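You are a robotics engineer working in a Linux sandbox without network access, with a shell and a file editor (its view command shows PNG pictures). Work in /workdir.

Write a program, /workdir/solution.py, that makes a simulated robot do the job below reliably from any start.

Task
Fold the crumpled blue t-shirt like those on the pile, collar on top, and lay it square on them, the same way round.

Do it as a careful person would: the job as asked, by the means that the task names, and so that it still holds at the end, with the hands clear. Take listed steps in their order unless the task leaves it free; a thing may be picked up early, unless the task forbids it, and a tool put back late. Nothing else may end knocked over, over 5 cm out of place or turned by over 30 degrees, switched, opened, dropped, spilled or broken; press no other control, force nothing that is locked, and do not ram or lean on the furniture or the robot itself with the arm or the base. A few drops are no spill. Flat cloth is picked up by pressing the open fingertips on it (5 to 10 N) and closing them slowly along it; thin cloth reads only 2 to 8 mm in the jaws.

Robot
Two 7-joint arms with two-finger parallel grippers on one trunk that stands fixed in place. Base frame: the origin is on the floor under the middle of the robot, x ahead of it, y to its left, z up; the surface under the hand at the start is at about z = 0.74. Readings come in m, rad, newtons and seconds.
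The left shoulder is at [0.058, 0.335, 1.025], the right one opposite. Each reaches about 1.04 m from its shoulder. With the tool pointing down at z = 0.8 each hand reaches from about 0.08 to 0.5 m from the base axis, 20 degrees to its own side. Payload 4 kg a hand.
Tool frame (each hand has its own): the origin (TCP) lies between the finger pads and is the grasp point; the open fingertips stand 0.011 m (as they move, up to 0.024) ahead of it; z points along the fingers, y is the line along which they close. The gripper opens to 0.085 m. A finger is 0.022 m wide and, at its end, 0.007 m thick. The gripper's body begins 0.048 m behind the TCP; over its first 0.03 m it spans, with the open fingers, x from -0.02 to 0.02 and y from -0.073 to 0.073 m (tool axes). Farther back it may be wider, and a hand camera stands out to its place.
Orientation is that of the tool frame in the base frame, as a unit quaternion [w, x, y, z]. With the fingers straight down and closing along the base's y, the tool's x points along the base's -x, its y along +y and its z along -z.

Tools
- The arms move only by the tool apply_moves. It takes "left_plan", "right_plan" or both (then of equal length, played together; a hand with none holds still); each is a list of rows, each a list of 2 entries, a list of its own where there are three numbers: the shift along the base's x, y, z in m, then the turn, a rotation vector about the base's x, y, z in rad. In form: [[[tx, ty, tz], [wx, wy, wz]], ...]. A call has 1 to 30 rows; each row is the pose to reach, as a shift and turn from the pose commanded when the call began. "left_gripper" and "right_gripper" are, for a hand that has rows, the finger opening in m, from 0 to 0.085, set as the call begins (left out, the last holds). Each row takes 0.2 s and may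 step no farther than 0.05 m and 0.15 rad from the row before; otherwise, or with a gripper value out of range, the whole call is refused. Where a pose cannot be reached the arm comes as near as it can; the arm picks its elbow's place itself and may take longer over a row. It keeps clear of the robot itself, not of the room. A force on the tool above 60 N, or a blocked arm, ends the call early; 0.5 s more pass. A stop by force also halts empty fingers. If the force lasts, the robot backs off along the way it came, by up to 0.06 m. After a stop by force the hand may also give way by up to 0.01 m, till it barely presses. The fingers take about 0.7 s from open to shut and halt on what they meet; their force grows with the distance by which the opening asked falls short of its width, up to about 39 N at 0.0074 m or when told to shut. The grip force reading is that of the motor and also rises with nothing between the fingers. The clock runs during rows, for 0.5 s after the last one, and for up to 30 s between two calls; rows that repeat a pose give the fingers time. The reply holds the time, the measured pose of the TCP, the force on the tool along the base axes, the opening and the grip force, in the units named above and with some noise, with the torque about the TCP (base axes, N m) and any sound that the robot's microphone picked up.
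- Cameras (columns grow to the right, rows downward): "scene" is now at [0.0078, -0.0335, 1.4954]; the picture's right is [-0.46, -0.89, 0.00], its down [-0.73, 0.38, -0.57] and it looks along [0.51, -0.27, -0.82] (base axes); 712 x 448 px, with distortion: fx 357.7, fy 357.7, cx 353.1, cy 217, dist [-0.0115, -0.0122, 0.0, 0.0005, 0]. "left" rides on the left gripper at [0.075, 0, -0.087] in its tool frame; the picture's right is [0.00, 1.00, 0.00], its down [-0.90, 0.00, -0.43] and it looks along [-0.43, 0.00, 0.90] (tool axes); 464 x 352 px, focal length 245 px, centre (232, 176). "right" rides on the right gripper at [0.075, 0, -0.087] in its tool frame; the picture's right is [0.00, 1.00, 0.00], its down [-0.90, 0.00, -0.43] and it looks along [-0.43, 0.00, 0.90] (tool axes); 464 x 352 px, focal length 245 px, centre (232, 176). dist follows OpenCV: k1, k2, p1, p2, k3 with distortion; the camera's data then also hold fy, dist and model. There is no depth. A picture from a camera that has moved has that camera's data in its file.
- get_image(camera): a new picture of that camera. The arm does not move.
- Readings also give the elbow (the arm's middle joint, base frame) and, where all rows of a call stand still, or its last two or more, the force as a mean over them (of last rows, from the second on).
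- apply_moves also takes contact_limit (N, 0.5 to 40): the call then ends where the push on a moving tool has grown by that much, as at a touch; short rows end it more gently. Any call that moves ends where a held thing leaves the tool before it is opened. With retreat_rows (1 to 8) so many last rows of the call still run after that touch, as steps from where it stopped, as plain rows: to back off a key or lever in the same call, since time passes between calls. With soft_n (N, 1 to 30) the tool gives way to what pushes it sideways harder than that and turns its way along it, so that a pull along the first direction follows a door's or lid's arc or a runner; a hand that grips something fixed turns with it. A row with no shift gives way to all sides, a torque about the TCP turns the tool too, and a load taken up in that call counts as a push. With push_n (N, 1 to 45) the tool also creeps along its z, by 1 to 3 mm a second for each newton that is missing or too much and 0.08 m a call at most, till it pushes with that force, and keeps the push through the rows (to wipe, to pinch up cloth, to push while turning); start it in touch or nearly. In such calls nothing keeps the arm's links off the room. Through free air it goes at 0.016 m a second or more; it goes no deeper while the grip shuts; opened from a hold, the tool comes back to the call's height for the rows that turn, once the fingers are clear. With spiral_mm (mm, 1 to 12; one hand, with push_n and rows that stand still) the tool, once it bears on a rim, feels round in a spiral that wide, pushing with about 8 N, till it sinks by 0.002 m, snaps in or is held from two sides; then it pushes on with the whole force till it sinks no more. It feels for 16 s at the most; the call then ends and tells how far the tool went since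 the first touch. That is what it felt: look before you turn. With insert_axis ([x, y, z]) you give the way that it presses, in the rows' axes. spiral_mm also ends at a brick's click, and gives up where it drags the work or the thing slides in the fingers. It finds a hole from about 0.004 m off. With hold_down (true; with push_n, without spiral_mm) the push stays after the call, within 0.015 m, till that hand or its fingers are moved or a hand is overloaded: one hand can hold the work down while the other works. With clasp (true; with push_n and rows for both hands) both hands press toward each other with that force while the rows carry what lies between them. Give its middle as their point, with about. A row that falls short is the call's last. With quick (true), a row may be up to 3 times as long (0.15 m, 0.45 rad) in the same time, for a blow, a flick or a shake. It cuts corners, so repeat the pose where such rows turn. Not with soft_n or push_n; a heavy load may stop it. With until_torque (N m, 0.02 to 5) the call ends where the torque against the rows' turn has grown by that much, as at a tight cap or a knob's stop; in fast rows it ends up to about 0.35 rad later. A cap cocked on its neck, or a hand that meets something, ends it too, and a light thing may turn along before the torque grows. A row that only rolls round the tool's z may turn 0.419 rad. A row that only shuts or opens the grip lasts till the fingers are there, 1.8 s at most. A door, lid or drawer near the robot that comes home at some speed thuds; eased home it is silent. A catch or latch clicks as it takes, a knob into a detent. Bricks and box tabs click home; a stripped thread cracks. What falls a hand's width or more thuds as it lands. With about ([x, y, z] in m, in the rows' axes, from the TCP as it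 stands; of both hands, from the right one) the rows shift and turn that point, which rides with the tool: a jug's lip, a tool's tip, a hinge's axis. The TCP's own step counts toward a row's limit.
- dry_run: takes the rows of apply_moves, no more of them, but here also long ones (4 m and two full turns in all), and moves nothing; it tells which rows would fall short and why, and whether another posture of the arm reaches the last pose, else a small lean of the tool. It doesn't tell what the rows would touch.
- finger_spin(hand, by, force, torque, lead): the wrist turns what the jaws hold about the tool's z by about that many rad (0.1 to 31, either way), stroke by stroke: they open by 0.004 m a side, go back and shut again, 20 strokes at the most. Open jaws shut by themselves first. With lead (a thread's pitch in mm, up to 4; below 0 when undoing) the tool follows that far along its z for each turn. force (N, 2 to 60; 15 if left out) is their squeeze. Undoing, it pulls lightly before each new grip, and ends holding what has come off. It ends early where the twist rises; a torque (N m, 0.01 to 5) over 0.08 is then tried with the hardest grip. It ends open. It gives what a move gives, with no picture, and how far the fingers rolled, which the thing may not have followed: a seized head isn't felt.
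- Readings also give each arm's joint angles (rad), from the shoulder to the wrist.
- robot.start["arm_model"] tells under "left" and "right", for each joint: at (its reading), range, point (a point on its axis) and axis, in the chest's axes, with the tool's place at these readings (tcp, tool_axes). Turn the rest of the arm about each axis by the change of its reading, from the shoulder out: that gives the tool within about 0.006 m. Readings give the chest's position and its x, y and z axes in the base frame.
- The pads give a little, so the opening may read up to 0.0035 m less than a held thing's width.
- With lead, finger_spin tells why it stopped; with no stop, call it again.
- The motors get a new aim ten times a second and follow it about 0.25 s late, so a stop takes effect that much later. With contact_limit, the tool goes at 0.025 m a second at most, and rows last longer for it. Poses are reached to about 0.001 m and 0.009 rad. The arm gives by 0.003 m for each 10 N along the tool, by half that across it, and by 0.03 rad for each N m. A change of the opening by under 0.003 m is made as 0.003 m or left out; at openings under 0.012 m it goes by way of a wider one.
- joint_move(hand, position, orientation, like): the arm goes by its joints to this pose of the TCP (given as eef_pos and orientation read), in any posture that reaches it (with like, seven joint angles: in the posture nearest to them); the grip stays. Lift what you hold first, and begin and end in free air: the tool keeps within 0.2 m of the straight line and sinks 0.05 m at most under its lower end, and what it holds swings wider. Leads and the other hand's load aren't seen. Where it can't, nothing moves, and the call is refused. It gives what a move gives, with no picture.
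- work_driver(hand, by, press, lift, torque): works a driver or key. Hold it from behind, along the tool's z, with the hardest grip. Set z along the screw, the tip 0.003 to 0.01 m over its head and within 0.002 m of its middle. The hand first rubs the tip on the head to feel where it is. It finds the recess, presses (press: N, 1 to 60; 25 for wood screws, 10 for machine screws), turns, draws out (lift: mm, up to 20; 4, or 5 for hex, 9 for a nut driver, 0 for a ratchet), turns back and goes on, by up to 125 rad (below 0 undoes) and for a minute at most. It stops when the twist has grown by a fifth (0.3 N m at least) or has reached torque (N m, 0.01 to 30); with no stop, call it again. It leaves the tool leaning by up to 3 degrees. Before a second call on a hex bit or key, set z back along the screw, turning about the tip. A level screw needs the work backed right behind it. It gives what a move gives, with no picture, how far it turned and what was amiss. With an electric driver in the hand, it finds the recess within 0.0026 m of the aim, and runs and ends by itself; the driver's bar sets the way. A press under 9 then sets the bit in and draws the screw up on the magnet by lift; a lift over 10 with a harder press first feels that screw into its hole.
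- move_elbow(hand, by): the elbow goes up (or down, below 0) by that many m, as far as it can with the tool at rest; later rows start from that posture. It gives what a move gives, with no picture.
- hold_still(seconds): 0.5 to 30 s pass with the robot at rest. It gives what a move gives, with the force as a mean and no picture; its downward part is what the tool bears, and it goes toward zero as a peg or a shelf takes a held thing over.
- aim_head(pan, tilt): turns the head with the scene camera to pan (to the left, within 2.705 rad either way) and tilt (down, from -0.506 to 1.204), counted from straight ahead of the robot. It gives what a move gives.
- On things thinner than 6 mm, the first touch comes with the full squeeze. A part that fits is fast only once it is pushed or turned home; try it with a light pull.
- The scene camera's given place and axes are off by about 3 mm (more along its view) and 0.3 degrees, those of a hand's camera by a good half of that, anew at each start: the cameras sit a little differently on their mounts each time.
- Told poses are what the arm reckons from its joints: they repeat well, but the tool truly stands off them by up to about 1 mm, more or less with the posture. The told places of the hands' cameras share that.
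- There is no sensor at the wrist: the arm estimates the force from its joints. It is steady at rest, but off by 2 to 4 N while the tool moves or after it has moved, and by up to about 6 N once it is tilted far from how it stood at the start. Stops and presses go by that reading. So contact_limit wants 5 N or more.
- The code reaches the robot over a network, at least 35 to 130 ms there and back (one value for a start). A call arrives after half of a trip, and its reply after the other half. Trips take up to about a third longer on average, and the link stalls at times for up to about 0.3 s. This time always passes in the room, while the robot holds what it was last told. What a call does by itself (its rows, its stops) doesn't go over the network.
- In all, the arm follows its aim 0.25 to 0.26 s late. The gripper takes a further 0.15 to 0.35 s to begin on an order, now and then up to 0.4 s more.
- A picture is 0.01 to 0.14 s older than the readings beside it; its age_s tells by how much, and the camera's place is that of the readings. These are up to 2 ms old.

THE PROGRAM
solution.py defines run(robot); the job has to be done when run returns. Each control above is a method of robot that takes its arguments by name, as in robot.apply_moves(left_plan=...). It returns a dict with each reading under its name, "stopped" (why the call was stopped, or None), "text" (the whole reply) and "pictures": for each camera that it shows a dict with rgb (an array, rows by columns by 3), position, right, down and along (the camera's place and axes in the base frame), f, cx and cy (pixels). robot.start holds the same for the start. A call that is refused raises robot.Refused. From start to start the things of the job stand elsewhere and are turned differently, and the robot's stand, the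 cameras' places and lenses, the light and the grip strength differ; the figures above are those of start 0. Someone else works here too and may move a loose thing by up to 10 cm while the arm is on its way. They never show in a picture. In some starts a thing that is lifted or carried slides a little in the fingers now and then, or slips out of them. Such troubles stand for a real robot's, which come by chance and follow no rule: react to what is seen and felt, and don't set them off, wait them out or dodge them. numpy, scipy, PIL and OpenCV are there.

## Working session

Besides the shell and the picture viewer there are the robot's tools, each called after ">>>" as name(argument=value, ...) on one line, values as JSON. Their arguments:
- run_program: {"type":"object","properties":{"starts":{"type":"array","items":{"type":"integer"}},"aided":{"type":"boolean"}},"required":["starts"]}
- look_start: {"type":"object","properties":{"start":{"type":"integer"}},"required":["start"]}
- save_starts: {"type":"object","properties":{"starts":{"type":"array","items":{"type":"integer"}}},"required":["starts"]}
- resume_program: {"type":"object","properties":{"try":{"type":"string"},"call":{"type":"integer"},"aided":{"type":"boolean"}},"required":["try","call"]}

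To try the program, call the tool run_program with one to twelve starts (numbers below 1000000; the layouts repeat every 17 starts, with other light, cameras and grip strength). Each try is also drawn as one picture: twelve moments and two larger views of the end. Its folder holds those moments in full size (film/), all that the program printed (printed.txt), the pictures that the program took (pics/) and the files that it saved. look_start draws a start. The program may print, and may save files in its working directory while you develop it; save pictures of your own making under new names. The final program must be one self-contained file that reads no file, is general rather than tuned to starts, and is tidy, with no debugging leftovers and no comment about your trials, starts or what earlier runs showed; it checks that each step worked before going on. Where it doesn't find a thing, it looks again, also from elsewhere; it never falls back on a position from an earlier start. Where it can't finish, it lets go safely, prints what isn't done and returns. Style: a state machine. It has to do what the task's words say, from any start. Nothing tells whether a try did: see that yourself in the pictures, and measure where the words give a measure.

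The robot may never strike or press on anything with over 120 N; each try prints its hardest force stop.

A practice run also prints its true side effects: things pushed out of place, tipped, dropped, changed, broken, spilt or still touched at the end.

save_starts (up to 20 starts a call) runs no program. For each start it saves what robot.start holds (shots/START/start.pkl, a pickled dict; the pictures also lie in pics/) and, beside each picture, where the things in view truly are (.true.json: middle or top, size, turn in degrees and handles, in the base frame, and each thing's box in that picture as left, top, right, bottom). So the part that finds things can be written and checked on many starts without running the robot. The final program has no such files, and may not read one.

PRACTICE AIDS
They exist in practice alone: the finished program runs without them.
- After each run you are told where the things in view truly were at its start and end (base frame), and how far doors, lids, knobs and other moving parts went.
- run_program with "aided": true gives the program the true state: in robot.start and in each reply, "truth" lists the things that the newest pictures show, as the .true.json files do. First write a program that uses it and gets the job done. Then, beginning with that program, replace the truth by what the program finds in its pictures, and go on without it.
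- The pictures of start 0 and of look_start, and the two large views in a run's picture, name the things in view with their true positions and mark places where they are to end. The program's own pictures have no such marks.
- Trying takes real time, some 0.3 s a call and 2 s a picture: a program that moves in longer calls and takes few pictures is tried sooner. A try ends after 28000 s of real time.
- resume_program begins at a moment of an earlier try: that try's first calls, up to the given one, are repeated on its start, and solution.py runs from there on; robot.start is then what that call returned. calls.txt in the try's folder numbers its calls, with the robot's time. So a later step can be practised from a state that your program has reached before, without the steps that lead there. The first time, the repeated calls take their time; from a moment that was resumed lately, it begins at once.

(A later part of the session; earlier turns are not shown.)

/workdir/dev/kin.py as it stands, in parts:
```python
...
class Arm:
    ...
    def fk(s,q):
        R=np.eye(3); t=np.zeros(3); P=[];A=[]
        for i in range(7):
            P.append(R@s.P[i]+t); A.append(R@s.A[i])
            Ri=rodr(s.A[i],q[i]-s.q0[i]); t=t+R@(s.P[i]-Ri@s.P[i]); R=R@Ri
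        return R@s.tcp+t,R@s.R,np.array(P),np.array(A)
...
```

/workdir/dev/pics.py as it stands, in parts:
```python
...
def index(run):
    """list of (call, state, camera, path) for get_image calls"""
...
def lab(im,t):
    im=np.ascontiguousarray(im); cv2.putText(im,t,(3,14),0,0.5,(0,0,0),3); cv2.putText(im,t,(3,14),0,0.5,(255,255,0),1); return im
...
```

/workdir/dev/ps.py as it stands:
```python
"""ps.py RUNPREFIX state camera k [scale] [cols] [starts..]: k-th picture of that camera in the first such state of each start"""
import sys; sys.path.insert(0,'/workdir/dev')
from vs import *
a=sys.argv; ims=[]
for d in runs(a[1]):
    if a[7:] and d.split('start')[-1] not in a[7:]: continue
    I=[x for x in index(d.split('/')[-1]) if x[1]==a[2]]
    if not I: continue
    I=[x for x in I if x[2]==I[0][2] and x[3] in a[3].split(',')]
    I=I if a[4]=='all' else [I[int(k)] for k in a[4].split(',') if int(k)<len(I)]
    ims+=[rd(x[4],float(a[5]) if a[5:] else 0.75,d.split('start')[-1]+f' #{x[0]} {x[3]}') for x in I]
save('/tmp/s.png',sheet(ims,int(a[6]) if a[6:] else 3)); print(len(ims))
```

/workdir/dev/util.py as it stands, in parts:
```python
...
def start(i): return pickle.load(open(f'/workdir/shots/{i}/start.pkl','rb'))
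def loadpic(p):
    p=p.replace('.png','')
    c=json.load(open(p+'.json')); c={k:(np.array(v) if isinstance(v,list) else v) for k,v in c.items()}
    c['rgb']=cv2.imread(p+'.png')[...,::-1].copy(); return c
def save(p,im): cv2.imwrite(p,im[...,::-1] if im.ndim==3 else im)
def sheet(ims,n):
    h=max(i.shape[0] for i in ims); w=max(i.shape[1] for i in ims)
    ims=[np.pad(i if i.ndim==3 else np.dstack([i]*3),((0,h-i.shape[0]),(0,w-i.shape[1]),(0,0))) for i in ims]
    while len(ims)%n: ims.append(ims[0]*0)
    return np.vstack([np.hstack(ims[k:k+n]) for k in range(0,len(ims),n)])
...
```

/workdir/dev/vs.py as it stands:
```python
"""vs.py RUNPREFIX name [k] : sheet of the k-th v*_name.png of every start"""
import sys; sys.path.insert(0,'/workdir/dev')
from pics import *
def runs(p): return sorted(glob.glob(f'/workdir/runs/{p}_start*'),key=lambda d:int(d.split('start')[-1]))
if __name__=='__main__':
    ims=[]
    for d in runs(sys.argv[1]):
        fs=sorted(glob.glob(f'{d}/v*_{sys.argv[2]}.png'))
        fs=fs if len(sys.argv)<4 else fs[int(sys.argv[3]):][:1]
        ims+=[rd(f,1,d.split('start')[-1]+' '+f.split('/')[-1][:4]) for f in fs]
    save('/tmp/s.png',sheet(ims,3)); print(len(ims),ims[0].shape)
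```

View /workdir/runs/014_start23/film.png

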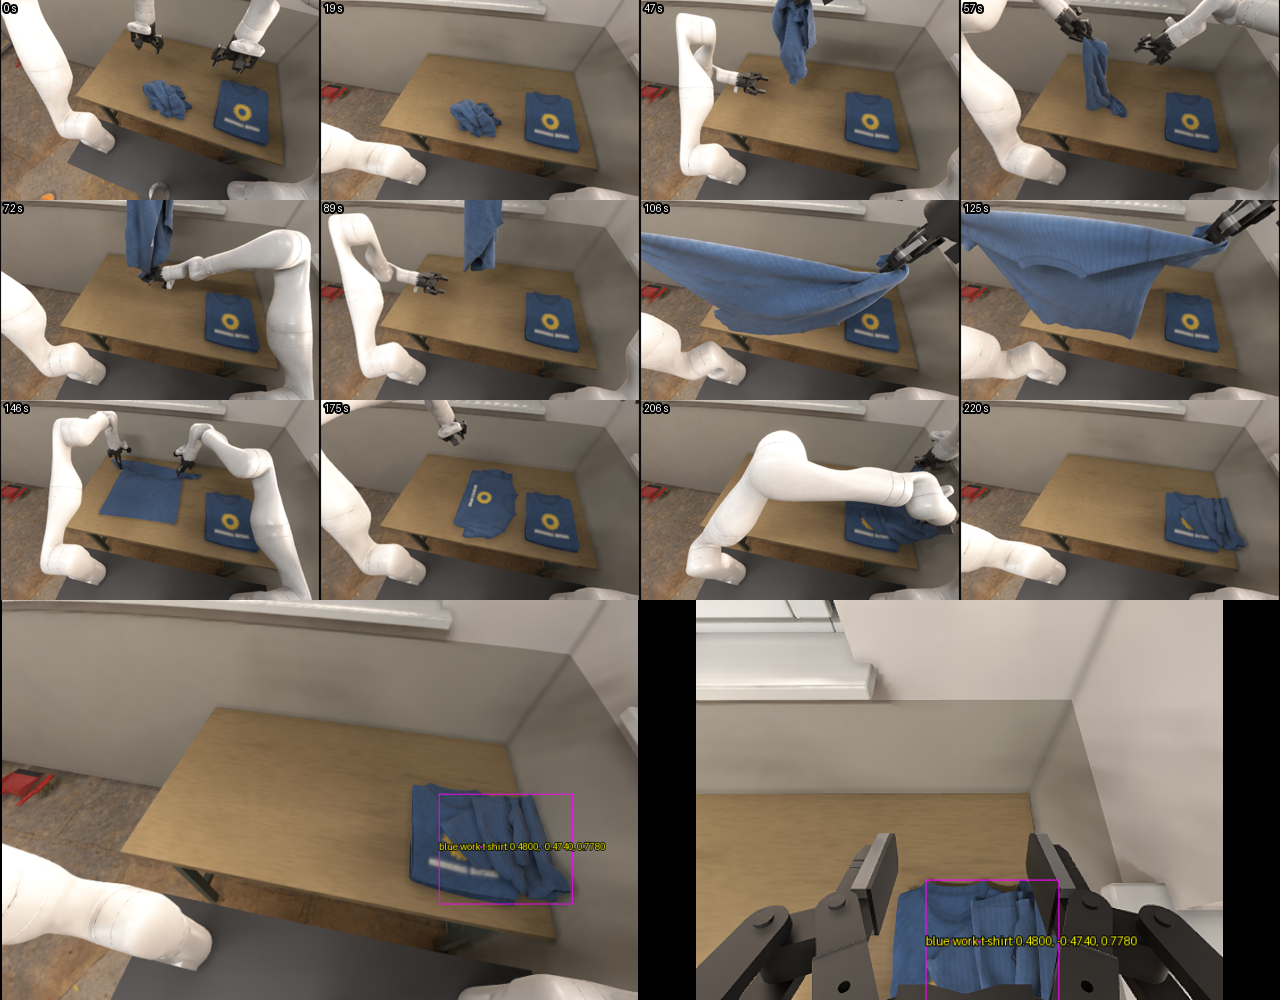

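```bash
cd /workdir && cat dev/util.py | head -40; cat dev/pics.py; ls runs/014_start23/pics | head -20; python dev/ps.py 014 survey right,scene 1,2,3 1 3 23 18 29
```

```text
import numpy as np, cv2, pickle, json
def project(cam, P):
    P=np.asarray(P,float); d=P-np.asarray(cam['position'])
    z=d@np.asarray(cam['along']); z=np.where(z>1e-3,z,np.nan)
    x=d@np.asarray(cam['right'])/z; y=d@np.asarray(cam['down'])/z
    if cam.get('dist') is not None:
        k1,k2,p1,p2,k3=cam['dist']; r2=x*x+y*y
        r2=np.where(r2<2.5,r2,np.nan)
        s=1+k1*r2+k2*r2**2+k3*r2**3
        x,y=x*s+2*p1*x*y+p2*(r2+2*x*x), y*s+p1*(r2+2*y*y)+2*p2*x*y
    return np.stack([cam['f']*x+cam['cx'],cam.get('fy',cam['f'])*y+cam['cy']],-1)
def top(cam,z=0.74,res=0.003,x0=1.25,y0=0.9,x1=0.0,y1=-1.2):
    xs=np.arange(x0,x1,-res); ys=np.arange(y0,y1,-res)
    X,Y=np.meshgrid(xs,ys,indexing='ij')
    uv=np.nan_to_num(project(cam,np.stack([X,Y,X*0+z],-1)),nan=-10).astype(np.float32)
    return cv2.remap(cam['rgb'],uv[...,0],uv[...,1],cv2.INTER_LINEAR)
def grid(im,res=0.003,x0=1.25,y0=0.9):
    im=im.copy()
    for x in np.arange(0,1.3,0.1):
        r=int(round((x0-x)/res)); 
        for y in np.arange(-1.2,1.0,0.1):
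            c=int(round((y0-y)/res)); cv2.circle(im,(c,r),1,(255,0,0),-1)
        cv2.putText(im,f'{x:.1f}',(0,r),0,0.4,(255,255,0),1)
    for y in np.arange(-1.2,1.0,0.2):
        c=int(round((y0-y)/res)); cv2.putText(im,f'{y:.1f}',(c-10,12),0,0.4,(255,255,0),1)
    return im
def start(i): return pickle.load(open(f'/workdir/shots/{i}/start.pkl','rb'))
def loadpic(p):
    p=p.replace('.png','')
    c=json.load(open(p+'.json')); c={k:(np.array(v) if isinstance(v,list) else v) for k,v in c.items()}
    c['rgb']=cv2.imread(p+'.png')[...,::-1].copy(); return c
def save(p,im): cv2.imwrite(p,im[...,::-1] if im.ndim==3 else im)
def sheet(ims,n):
    h=max(i.shape[0] for i in ims); w=max(i.shape[1] for i in ims)
    ims=[np.pad(i if i.ndim==3 else np.dstack([i]*3),((0,h-i.shape[0]),(0,w-i.shape[1]),(0,0))) for i in ims]
    while len(ims)%n: ims.append(ims[0]*0)
    return np.vstack([np.hstack(ims[k:k+n]) for k in range(0,len(ims),n)])
def tv(cam,x0,x1,y0,y1,res=0.0015,z=0.743,g=True):
    im=top(cam,z,res,x1,y1,x0,y0).copy()
    if g:
"""helpers: map call numbers to picture files"""
import re, glob, cv2, numpy as np, sys
sys.path.insert(0,'/workdir/dev')
from util import *
def index(run):
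    """list of (call, state, camera, path) for get_image calls"""
    d=f'/workdir/runs/{run}'; out=[]; st=None; k=0
    for l in open(d+'/log.txt'):
        if l.startswith('====='): st=l.split()[1]; k+=1
        m=re.match(r' #(\d+) pic (\w+)',l)
        if m: out.append([int(m[1]),st,k,m[2]])
    files=[f for f in sorted(glob.glob(d+'/pics/*.png'))]
    files=files[len(files)-len(out):]
    return [o+[f] for o,f in zip(out,files)]
def lab(im,t):
    im=np.ascontiguousarray(im); cv2.putText(im,t,(3,14),0,0.5,(0,0,0),3); cv2.putText(im,t,(3,14),0,0.5,(255,255,0),1); return im
def rd(f,s=1.0,t=None):
    im=cv2.imread(f)[...,::-1]
    if s!=1: im=cv2.resize(im,None,fx=s,fy=s,interpolation=cv2.INTER_AREA)
    return lab(im,t) if t else im
000_left.json
000_left.png
000_right.json
000_right.png
000_scene.json
000_scene.png
006_scene.json
006_scene.png
008_scene.json
008_scene.png
011_right.json
011_right.png
015_right.json
015_right.png
017_scene.json
017_scene.png
019_scene.json
019_scene.png
025_scene.json
025_scene.png
9
```

View /tmp/s.png

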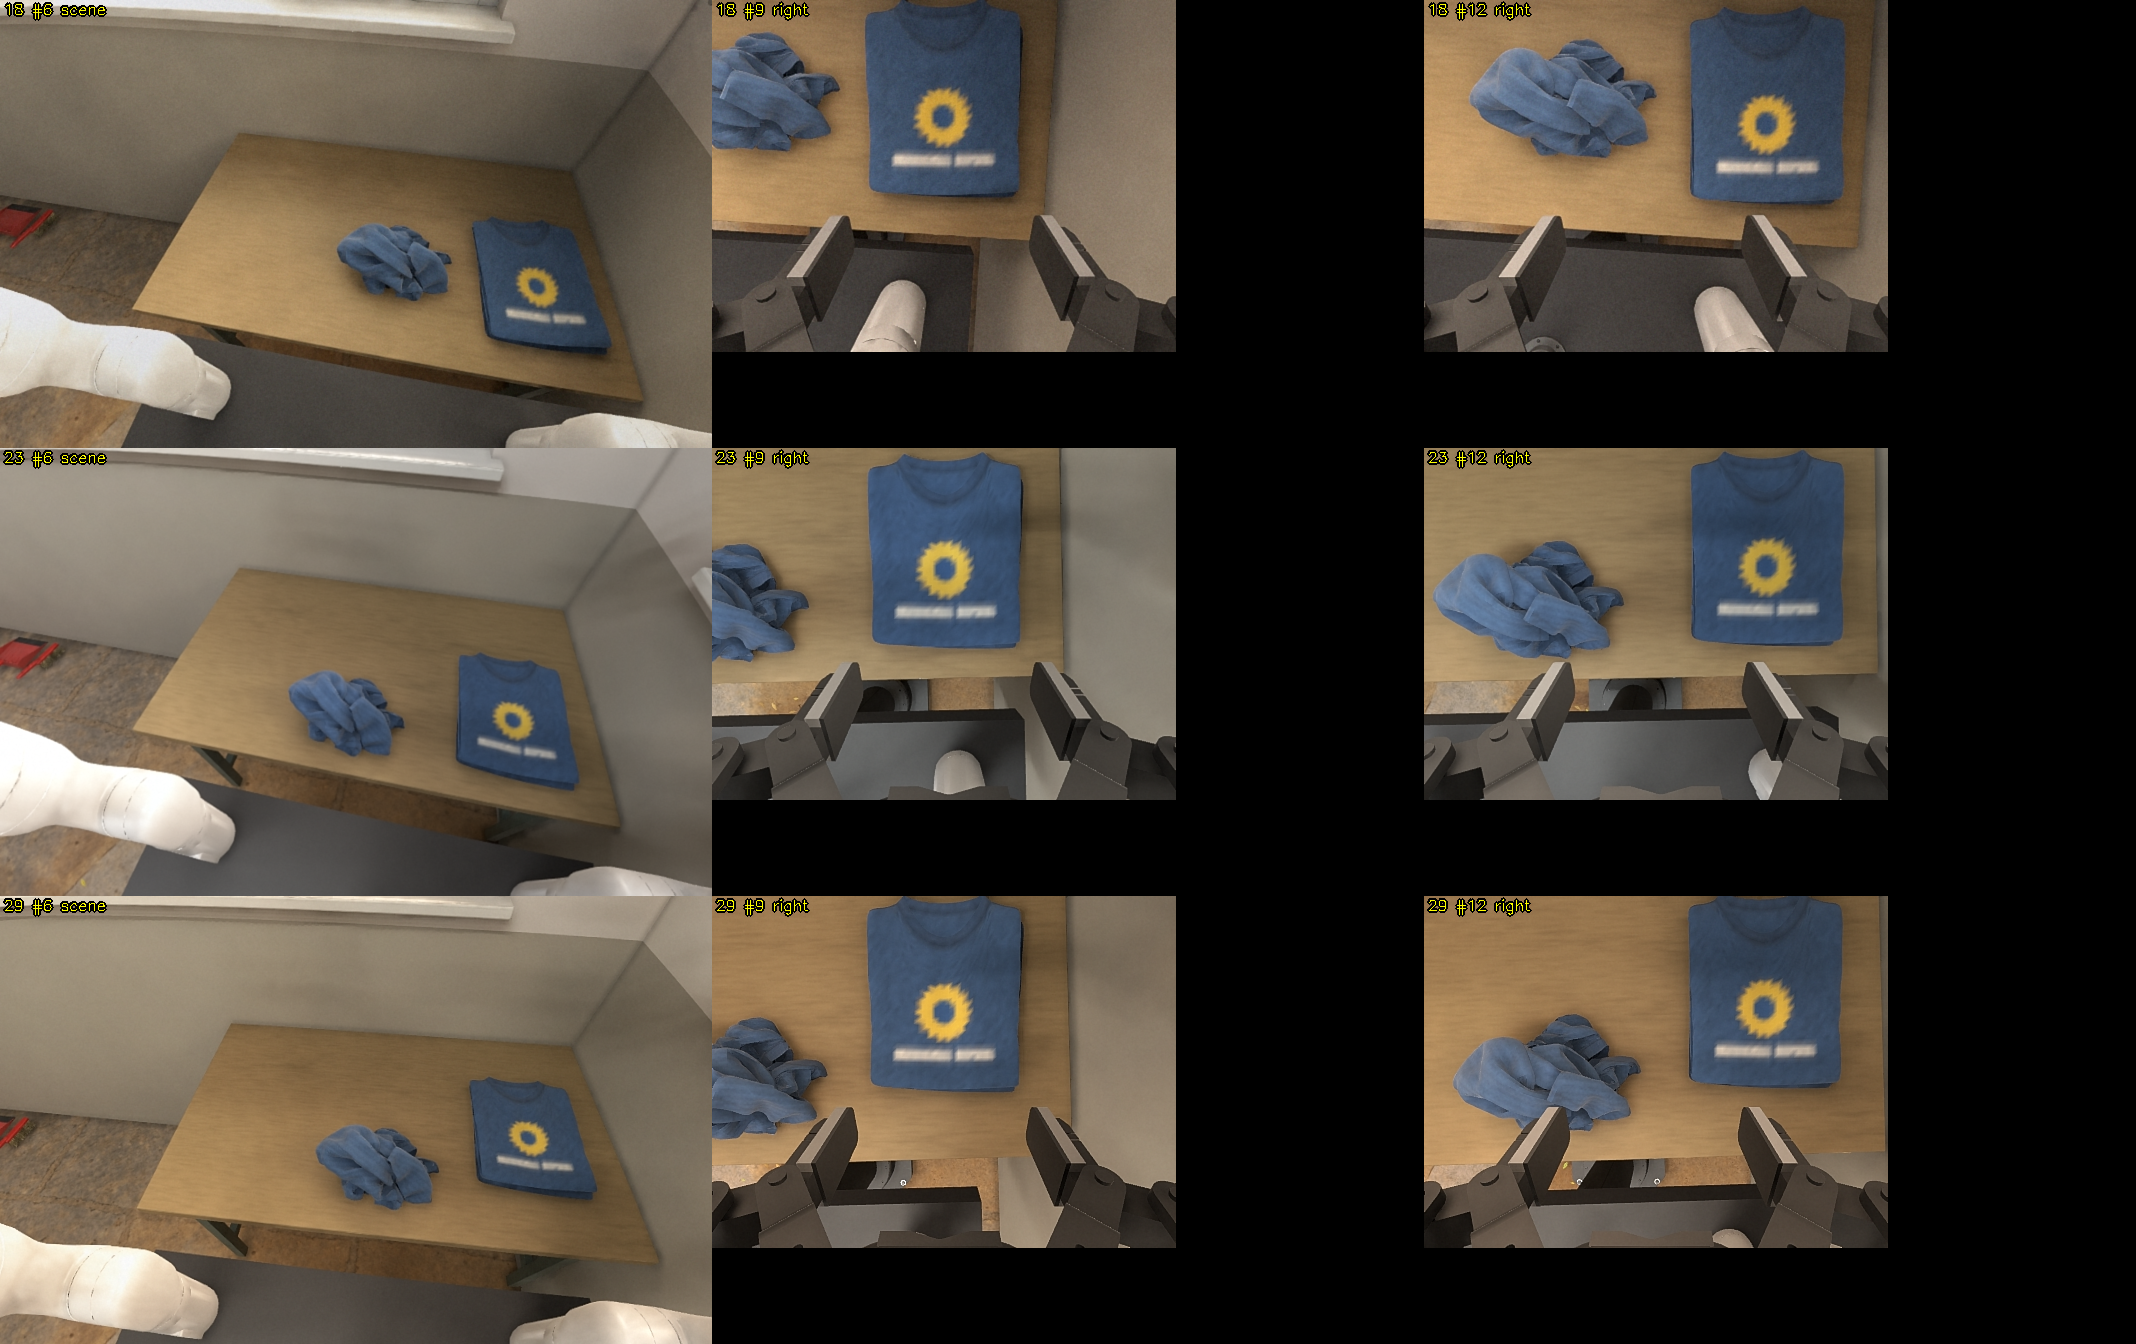

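```bash
cd /workdir && cat > /tmp/t.py <<'EOF'
import sys; sys.path.insert(0,'dev')
from pics import *
from kin import Arm
s=start(6); A=Arm(s,'right'); p,R,_,_=A.fk(np.array([0,-0.15,0,1.35,0,1.0,0]))
u=lambda v:np.array(v)/np.linalg.norm(v)
c=dict(position=p+R@[.075,0,-.087],right=R[:,1],down=R@u([-.9,0,-.43]),along=R@u([-.43,0,.9]),f=245,cx=232,cy=176)
def ray(c,x,y): return c['along']+c['right']*(x-c['cx'])/c['f']+c['down']*(y-c['cy'])/c['f']
def hit(c,x,y,k,v): d=ray(c,x,y); return (c['position']+d*(v-c['position'][k])/d[k]).round(3)
F=lambda x,y:((x-696)/1.137,(y-600)/1.137)
print('table corner',hit(c,*F(1030,792),2,0.74))
w=hit(c,*F(1165,884),1,-0.569); print('sill at wall',w,'inner',hit(c,*F(1106,885),2,w[2]), 'dado corner', hit(c,*F(1072,700),1,-0.569))
print('back sill end', hit(c,*F(880,693),0,0.97), hit(c,*F(860,655),0,0.97), hit(c,*F(872,698),2,w[2]-0.04))
ims=[]
for k in (18,23,29,33,21,20):
    im=cv2.imread(f'runs/014_start{k}/film.png')[600:,696:1224,::-1]; ims.append(lab(im,str(k)))
save('/tmp/s.png',sheet(ims,3))
EOF
python /tmp/t.py
```

```text
table corner [ 0.945 -0.545  0.74 ]
sill at wall [ 0.583 -0.569  1.151] inner [ 0.582 -0.5    1.151] dado corner [ 0.987 -0.569  1.062]
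back sill end [ 0.97  -0.168  1.094] [ 0.97  -0.154  1.176] [ 0.937 -0.162  1.111]
```

View /tmp/s.png

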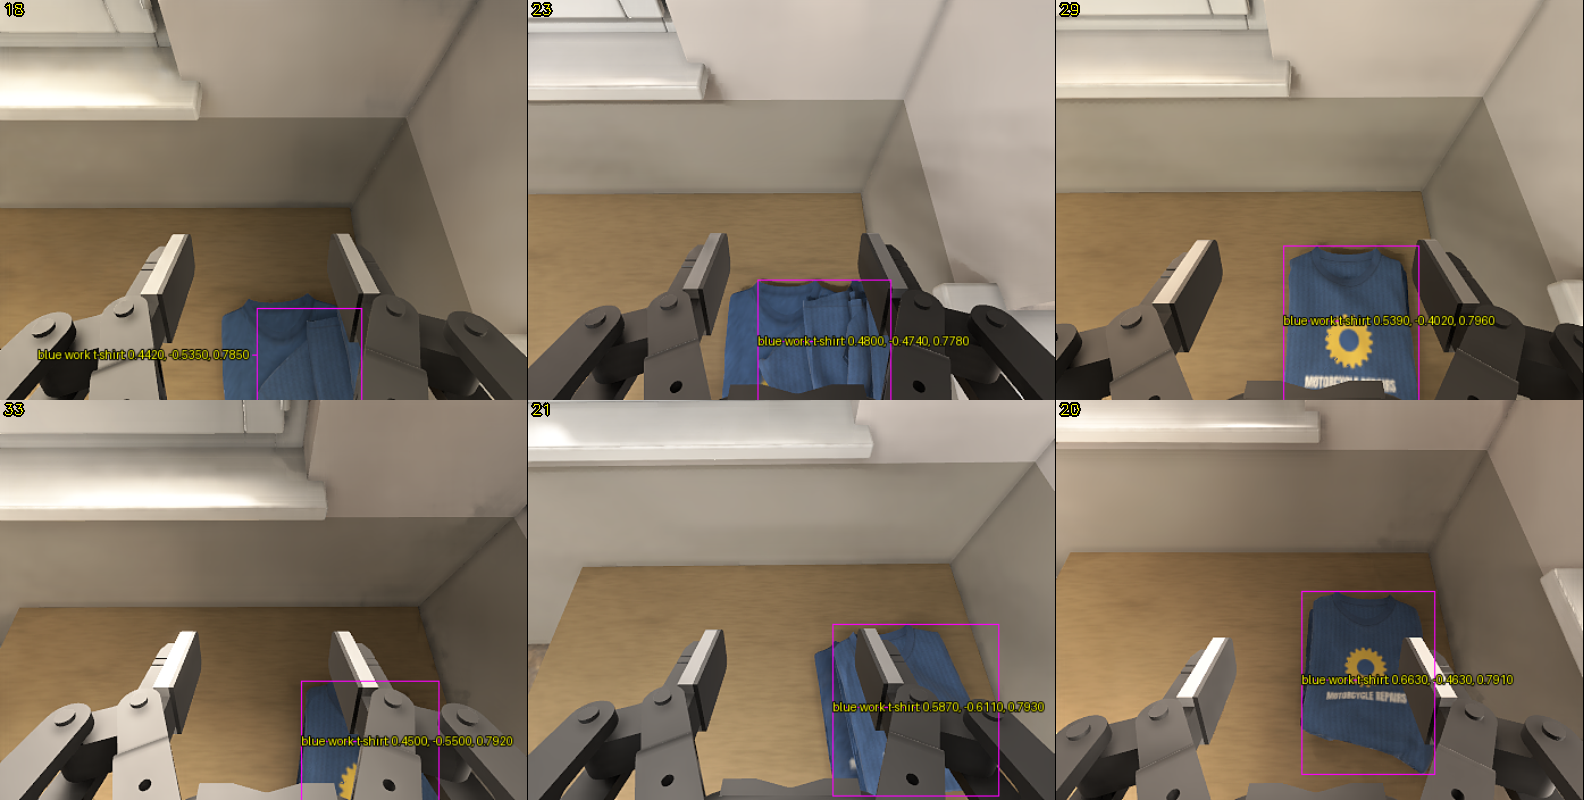

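```bash
cd /workdir && for s in 17 20 21 33; do echo == $s; sed -n '/===== fetch_pile/,/===== take_crease/p;/===== return_pile/,$p' runs/014_start$s/log.txt | sed -E 's/\| \[0.55[89].*e0.3[34] \|/|/; s/\{.*\}//' | grep -v joint_move | cut -c1-200; done; python dev/ps.py 014 fetch_pile scene 0 1 3 17 26 21; cp /tmp/s.png /tmp/a.png;  python dev/ps.py 014 return_pile scene 0 1 3; python -c "
import cv2,numpy as np
cv2.imwrite('/tmp/s.png',np.vstack([cv2.imread('/tmp/a.png'),cv2.imread('/tmp/s.png')]))"
```

```text
== 17
===== fetch_pile call 90.0 wall 1747.9022
 #91 apply_moves r11 real 4 t=162.8 | [ 0.599 -0.589  0.124] F[1.6, 0.1, -1.1] w0.0757 e-0.48 
 #92 apply_moves r9 real 4 t=165.3 | [ 0.596 -0.539  0.008] F[0.4, -2.6, 2.6] w0.0757 e-0.46 
 #93 pic scene  [([0.576, -0.381, 0.749], -80.0), ([0.572, -0.376, 0.769], -78.0)]
 #94 apply_moves r5 real 2 t=167.0 | [ 0.598 -0.553  0.153] F[0.5, 0.2, -0.5] w0.0757 e-0.46 
 #96 pic scene  []
PILE MOVED <[ 0.539 -0.393] 10.2 []> <[ 0.534 -0.385] 11.7 []>
===== take_crease call 96.0 wall 1768.2548
== 20
===== fetch_pile call 94.0 wall 1732.0714
 #95 apply_moves r11 real 5 t=157.0 | [ 0.707 -0.62   0.125] F[1.8, 1.2, -0.1] w0.0751 e-0.48 
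 #96 apply_moves r12 real 6 t=160.0 | [ 0.709 -0.523  0.009] F[-0.2, -4.4, 4.8] w0.0751 e-0.43 
 #97 pic scene  [([0.735, -0.373, 0.749], -94.0), ([0.731, -0.359, 0.769], -92.0)]
 #98 apply_moves r5 real 3 t=162.5 | [ 0.708 -0.538  0.15 ] F[2.2, 1.3, -1.0] w0.0751 e-0.43 
   miss 0.0056
 #99 hold_still  real 1 t=163.6 | [ 0.708 -0.537  0.15 ] F[2.1, 1.4, -1.0] w0.0751 e-0.43 
 #100 apply_moves r5 real 2 t=165.4 | [ 0.609 -0.507  0.361] F[1.1, 1.6, 0.9] w0.0751 e-0.44 
 #102 pic scene  []
PILE MOVED <[ 0.688 -0.367] -3.2 []> <[ 0.687 -0.356] -2.7 []>
===== take_crease call 102.0 wall 1763.3864
===== return_pile call 137.0 wall 2363.6491
 #138 apply_moves r10 real 4 t=225.3 | [ 0.714 -0.199  0.166] F[0.3, 2.2, -0.3] w0.0747 e-0.31 
   swivel right 32.1111
 #139 move_elbow  real 2 t=226.9 | [ 0.714 -0.198  0.165] F[0.9, 1.4, 0.3] w0.0747 e-0.28 
   swivel right 13.4478 [0.164, 1.004, -0.232, 0.635, 0.257, 1.518, 1.089]
 #140 apply_moves r2 real 2 t=228.7 | [ 0.729 -0.188  0.125] F[1.3, 2.6, 1.0] w0.0747 e-0.33 
 #141 apply_moves r13 real 31 t=231.9 | [ 0.728 -0.295  0.011] F[0.0, 8.0, 9.5] w0.076 e-0.25 
   miss 0.0078
 #142 hold_still  real 8 t=233.0 | [ 0.728 -0.295  0.011] F[-0.2, 7.9, 9.2] w0.076 e-0.25 
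 #143 pic scene  [([0.735, -0.434, 0.749], -94.0), ([0.729, -0.442, 0.769], -94.0)]
 #144 apply_moves r5 real 5 t=234.7 | [ 0.727 -0.284  0.148] F[1.5, 2.3, -0.7] w0.0747 e-0.35 
   miss 0.0082
 #145 hold_still  real 1 t=235.7 | [ 0.728 -0.284  0.148] F[0.9, 2.0, -0.3] w0.0747 e-0.35 
 #147 pic scene  []
END wall 2427.9257
== 21
===== fetch_pile call 95.0 wall 1688.9162
 #96 apply_moves r11 real 4 t=160.9 | [ 0.621 -0.767  0.125] F[0.1, -0.2, 0.2] w0.0749 e-0.53 
 #97 apply_moves r18 real 8 t=165.2 | [0.557 0.329 0.619] F[-2.0, -0.4, -0.7] w0.0401 e0.33 | [ 0.621 -0.546  0.012] F[0.4, -6.5, 6.7] w0.0751 e-0.40 
   miss 0.0087
 #98 hold_still  real 2 t=166.3 | [0.557 0.329 0.62 ] F[-2.0, -0.4, -0.7] w0.0401 e0.33 | [ 0.621 -0.546  0.012] F[0.5, -6.4, 6.7] w0.0751 e-0.40 
 #99 pic scene  [([0.614, -0.387, 0.749], -85.0), ([0.61, -0.383, 0.769], -83.0)]
 #100 apply_moves r5 real 3 t=168.1 | [ 0.619 -0.557  0.149] F[0.2, -1.4, -0.8] w0.0749 e-0.41 
   miss 0.0077
 #101 hold_still  real 1 t=169.2 | [ 0.62  -0.557  0.148] F[0.4, -1.3, -1.2] w0.0749 e-0.41 
 #103 pic scene  []
PILE MOVED <[ 0.574 -0.394] 5.9 []> <[ 0.567 -0.386] 7.2 []>
===== take_crease call 103.0 wall 1716.8163
===== return_pile call 137.0 wall 2343.6134
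 #138 apply_moves r11 real 3 t=223.5 | [ 0.578 -0.213  0.125] F[0.8, -2.9, 1.0] w0.0751 e-0.28 
 #139 apply_moves r18 real 62 t=228.2 | [ 0.591 -0.445  0.01 ] F[0.9, 4.3, 7.2] w0.0787 e-0.41 
   miss 0.0066
 #140 hold_still  real 6 t=229.3 | [ 0.591 -0.445  0.01 ] F[-0.9, 3.9, 9.2] w0.078 e-0.41 
 #141 pic scene  [([0.621, -0.532, 0.749], -85.0), ([0.615, -0.589, 0.769], -83.0)]
 #142 apply_moves r5 real 3 t=230.8 | [ 0.584 -0.432  0.07 ] F[0.4, -0.4, 0.5] w0.0761 e-0.40 stopped in row 3 (right hand): the held thing left the tool; the commanded pose is now the measured one
SETBACK stopped in row 3 (right hand): the held thing left the tool; the commanded pose is now the measured one
 #143 pic scene  [([0.621, -0.532, 0.749], -85.0), ([0.615, -0.589, 0.769], -83.0)]
 #144 apply_moves l1,r1 real 2 t=232.3 | [ 0.584 -0.432  0.07 ] F[0.3, -0.4, 0.7] w0.0607 e-0.40 
 #145 apply_moves r4 real 2 t=233.9 | [ 0.584 -0.432  0.19 ] F[1.1, -2.0, -1.1] w0.0607 e-0.40 
END wall 2430.3108
== 33
===== fetch_pile call 98.0 wall 1990.1707
 #99 apply_moves r11 real 5 t=165.1 | [ 0.432 -0.728  0.125] F[0.5, 3.3, 2.0] w0.0757 e-0.47 
 #100 apply_moves r11 real 5 t=168.0 | [ 0.436 -0.647  0.008] F[-0.2, -1.0, 3.5] w0.0763 e-0.43 
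 #101 pic scene  [([0.481, -0.5, 0.749], -102.0), ([0.479, -0.488, 0.769], -100.0)]
 #102 apply_moves r5 real 2 t=169.9 | [ 0.433 -0.663  0.153] F[-0.6, 3.1, 3.1] w0.0757 e-0.43 
 #104 pic scene  []
PILE MOVED <[ 0.432 -0.49 ] -9.9 []> <[ 0.436 -0.479] -9.8 []>
===== take_crease call 104.0 wall 2011.951
===== return_pile call 147.0 wall 2793.4718
 #148 apply_moves r11 real 3 t=242.5 | [ 0.498 -0.315  0.125] F[-0.9, 2.5, 3.1] w0.0751 e-0.35 
 #149 apply_moves r11 real 19 t=245.4 | [ 0.493 -0.405  0.009] F[-0.2, 8.6, 8.1] w0.0771 e-0.38 
 #150 pic scene  [([0.477, -0.548, 0.749], -102.0), ([0.473, -0.55, 0.769], -101.0)]
 #151 apply_moves r5 real 16 t=246.8 | [ 0.495 -0.392  0.064] F[0.6, 2.7, 2.0] w0.0751 e-0.38 stopped in row 3 (right hand): the held thing left the tool; the commanded pose is now the measured one
SETBACK stopped in row 3 (right hand): the held thing left the tool; the commanded pose is now the measured one
 #152 pic scene  [([0.472, -0.551, 0.769], -101.0), ([0.477, -0.548, 0.749], -102.0)]
 #153 apply_moves l1,r1 real 2 t=248.2 | [ 0.494 -0.392  0.063] F[1.0, 2.5, 2.0] w0.0603 e-0.38 
 #154 apply_moves r4 real 2 t=249.6 | [ 0.494 -0.393  0.184] F[-0.4, 3.6, 2.7] w0.0603 e-0.38 
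END wall 2845.3645
3
3
```

View /tmp/s.png

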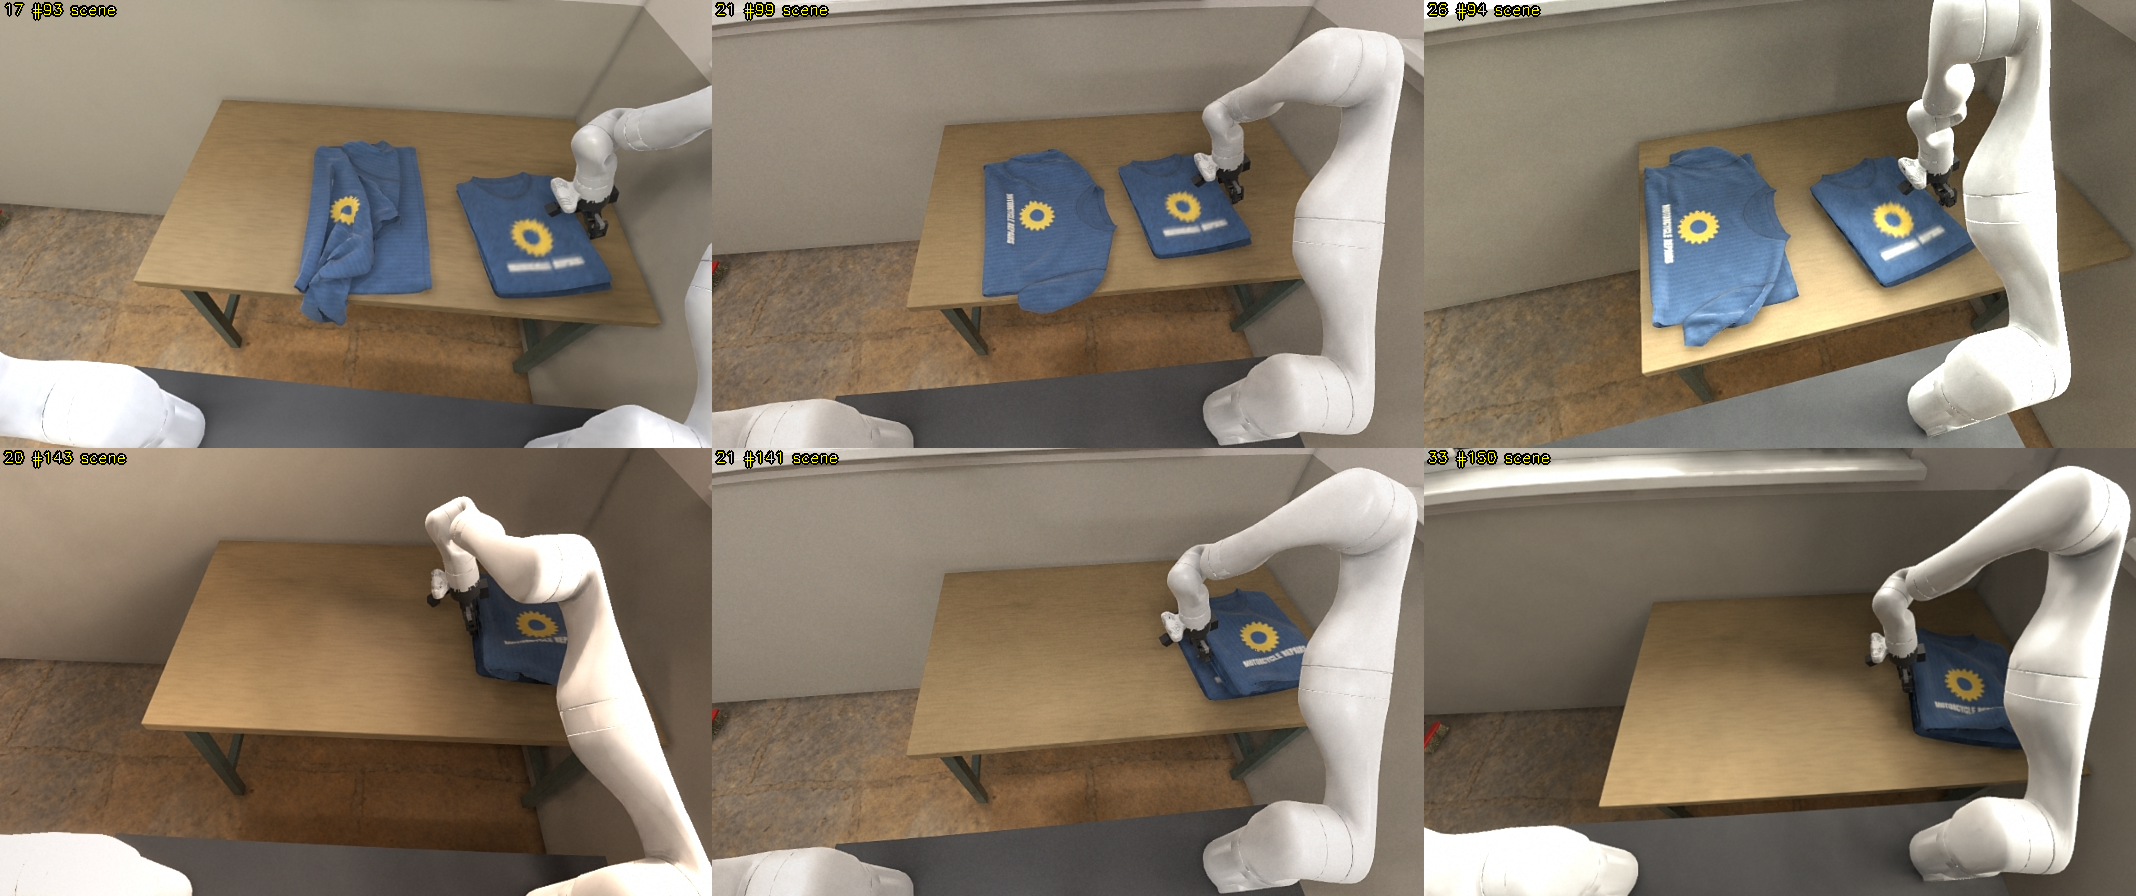

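```bash
cd /workdir && cat > dev/tp.py <<'EOF'
"""tp.py RUN state:k[,state:k..] [cols] [res] [starts]: top views of the k-th scene picture of the LAST such state, cropped to the table"""
import sys; sys.path.insert(0,'/workdir/dev')
from vs import *
T=[(.344,.546),(.194,.594),(.2,.711),(.398,.495),(.359,.354),(.254,.15),(.251,.651),(.392,.252),(.302,.207),(.239,.198),(.398,.294),(.302,.309),(.242,.561),(.392,.3),(.338,.351),(.401,.6),(.191,.396)]
a=sys.argv; ims=[]; res=float(a[4]) if a[4:] else 0.0025
for d in runs(a[1]):
    s=d.split('start')[-1]
    if a[5:] and s not in a[5:]: continue
    x0,yl=T[int(s)%17]
    for sk in a[2].split(','):
        st,k=sk.split(':'); I=[x for x in index(d.split('/')[-1]) if x[1]==st and x[3]=='scene']
        if not I: continue
        for g in sorted({x[2] for x in I})[0 if k.endswith('*') else -1:]:
            J=[x for x in I if x[2]==g]; j=int(k.strip('*'))
            if j<len(J): x=J[j]; ims.append(lab(top(loadpic(x[4]),0.744,res,x0+0.72,yl+0.03,x0-0.04,yl-0.92),f'{s} #{x[0]} {st}'))
save('/tmp/s.png',sheet(ims,int(a[3]) if a[3:] else 5)); print(len(ims))
EOF
python dev/tp.py 014 take_waist:0,fold_in_half:1,take_crease:0 5 0.0027
```

```text
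26
```

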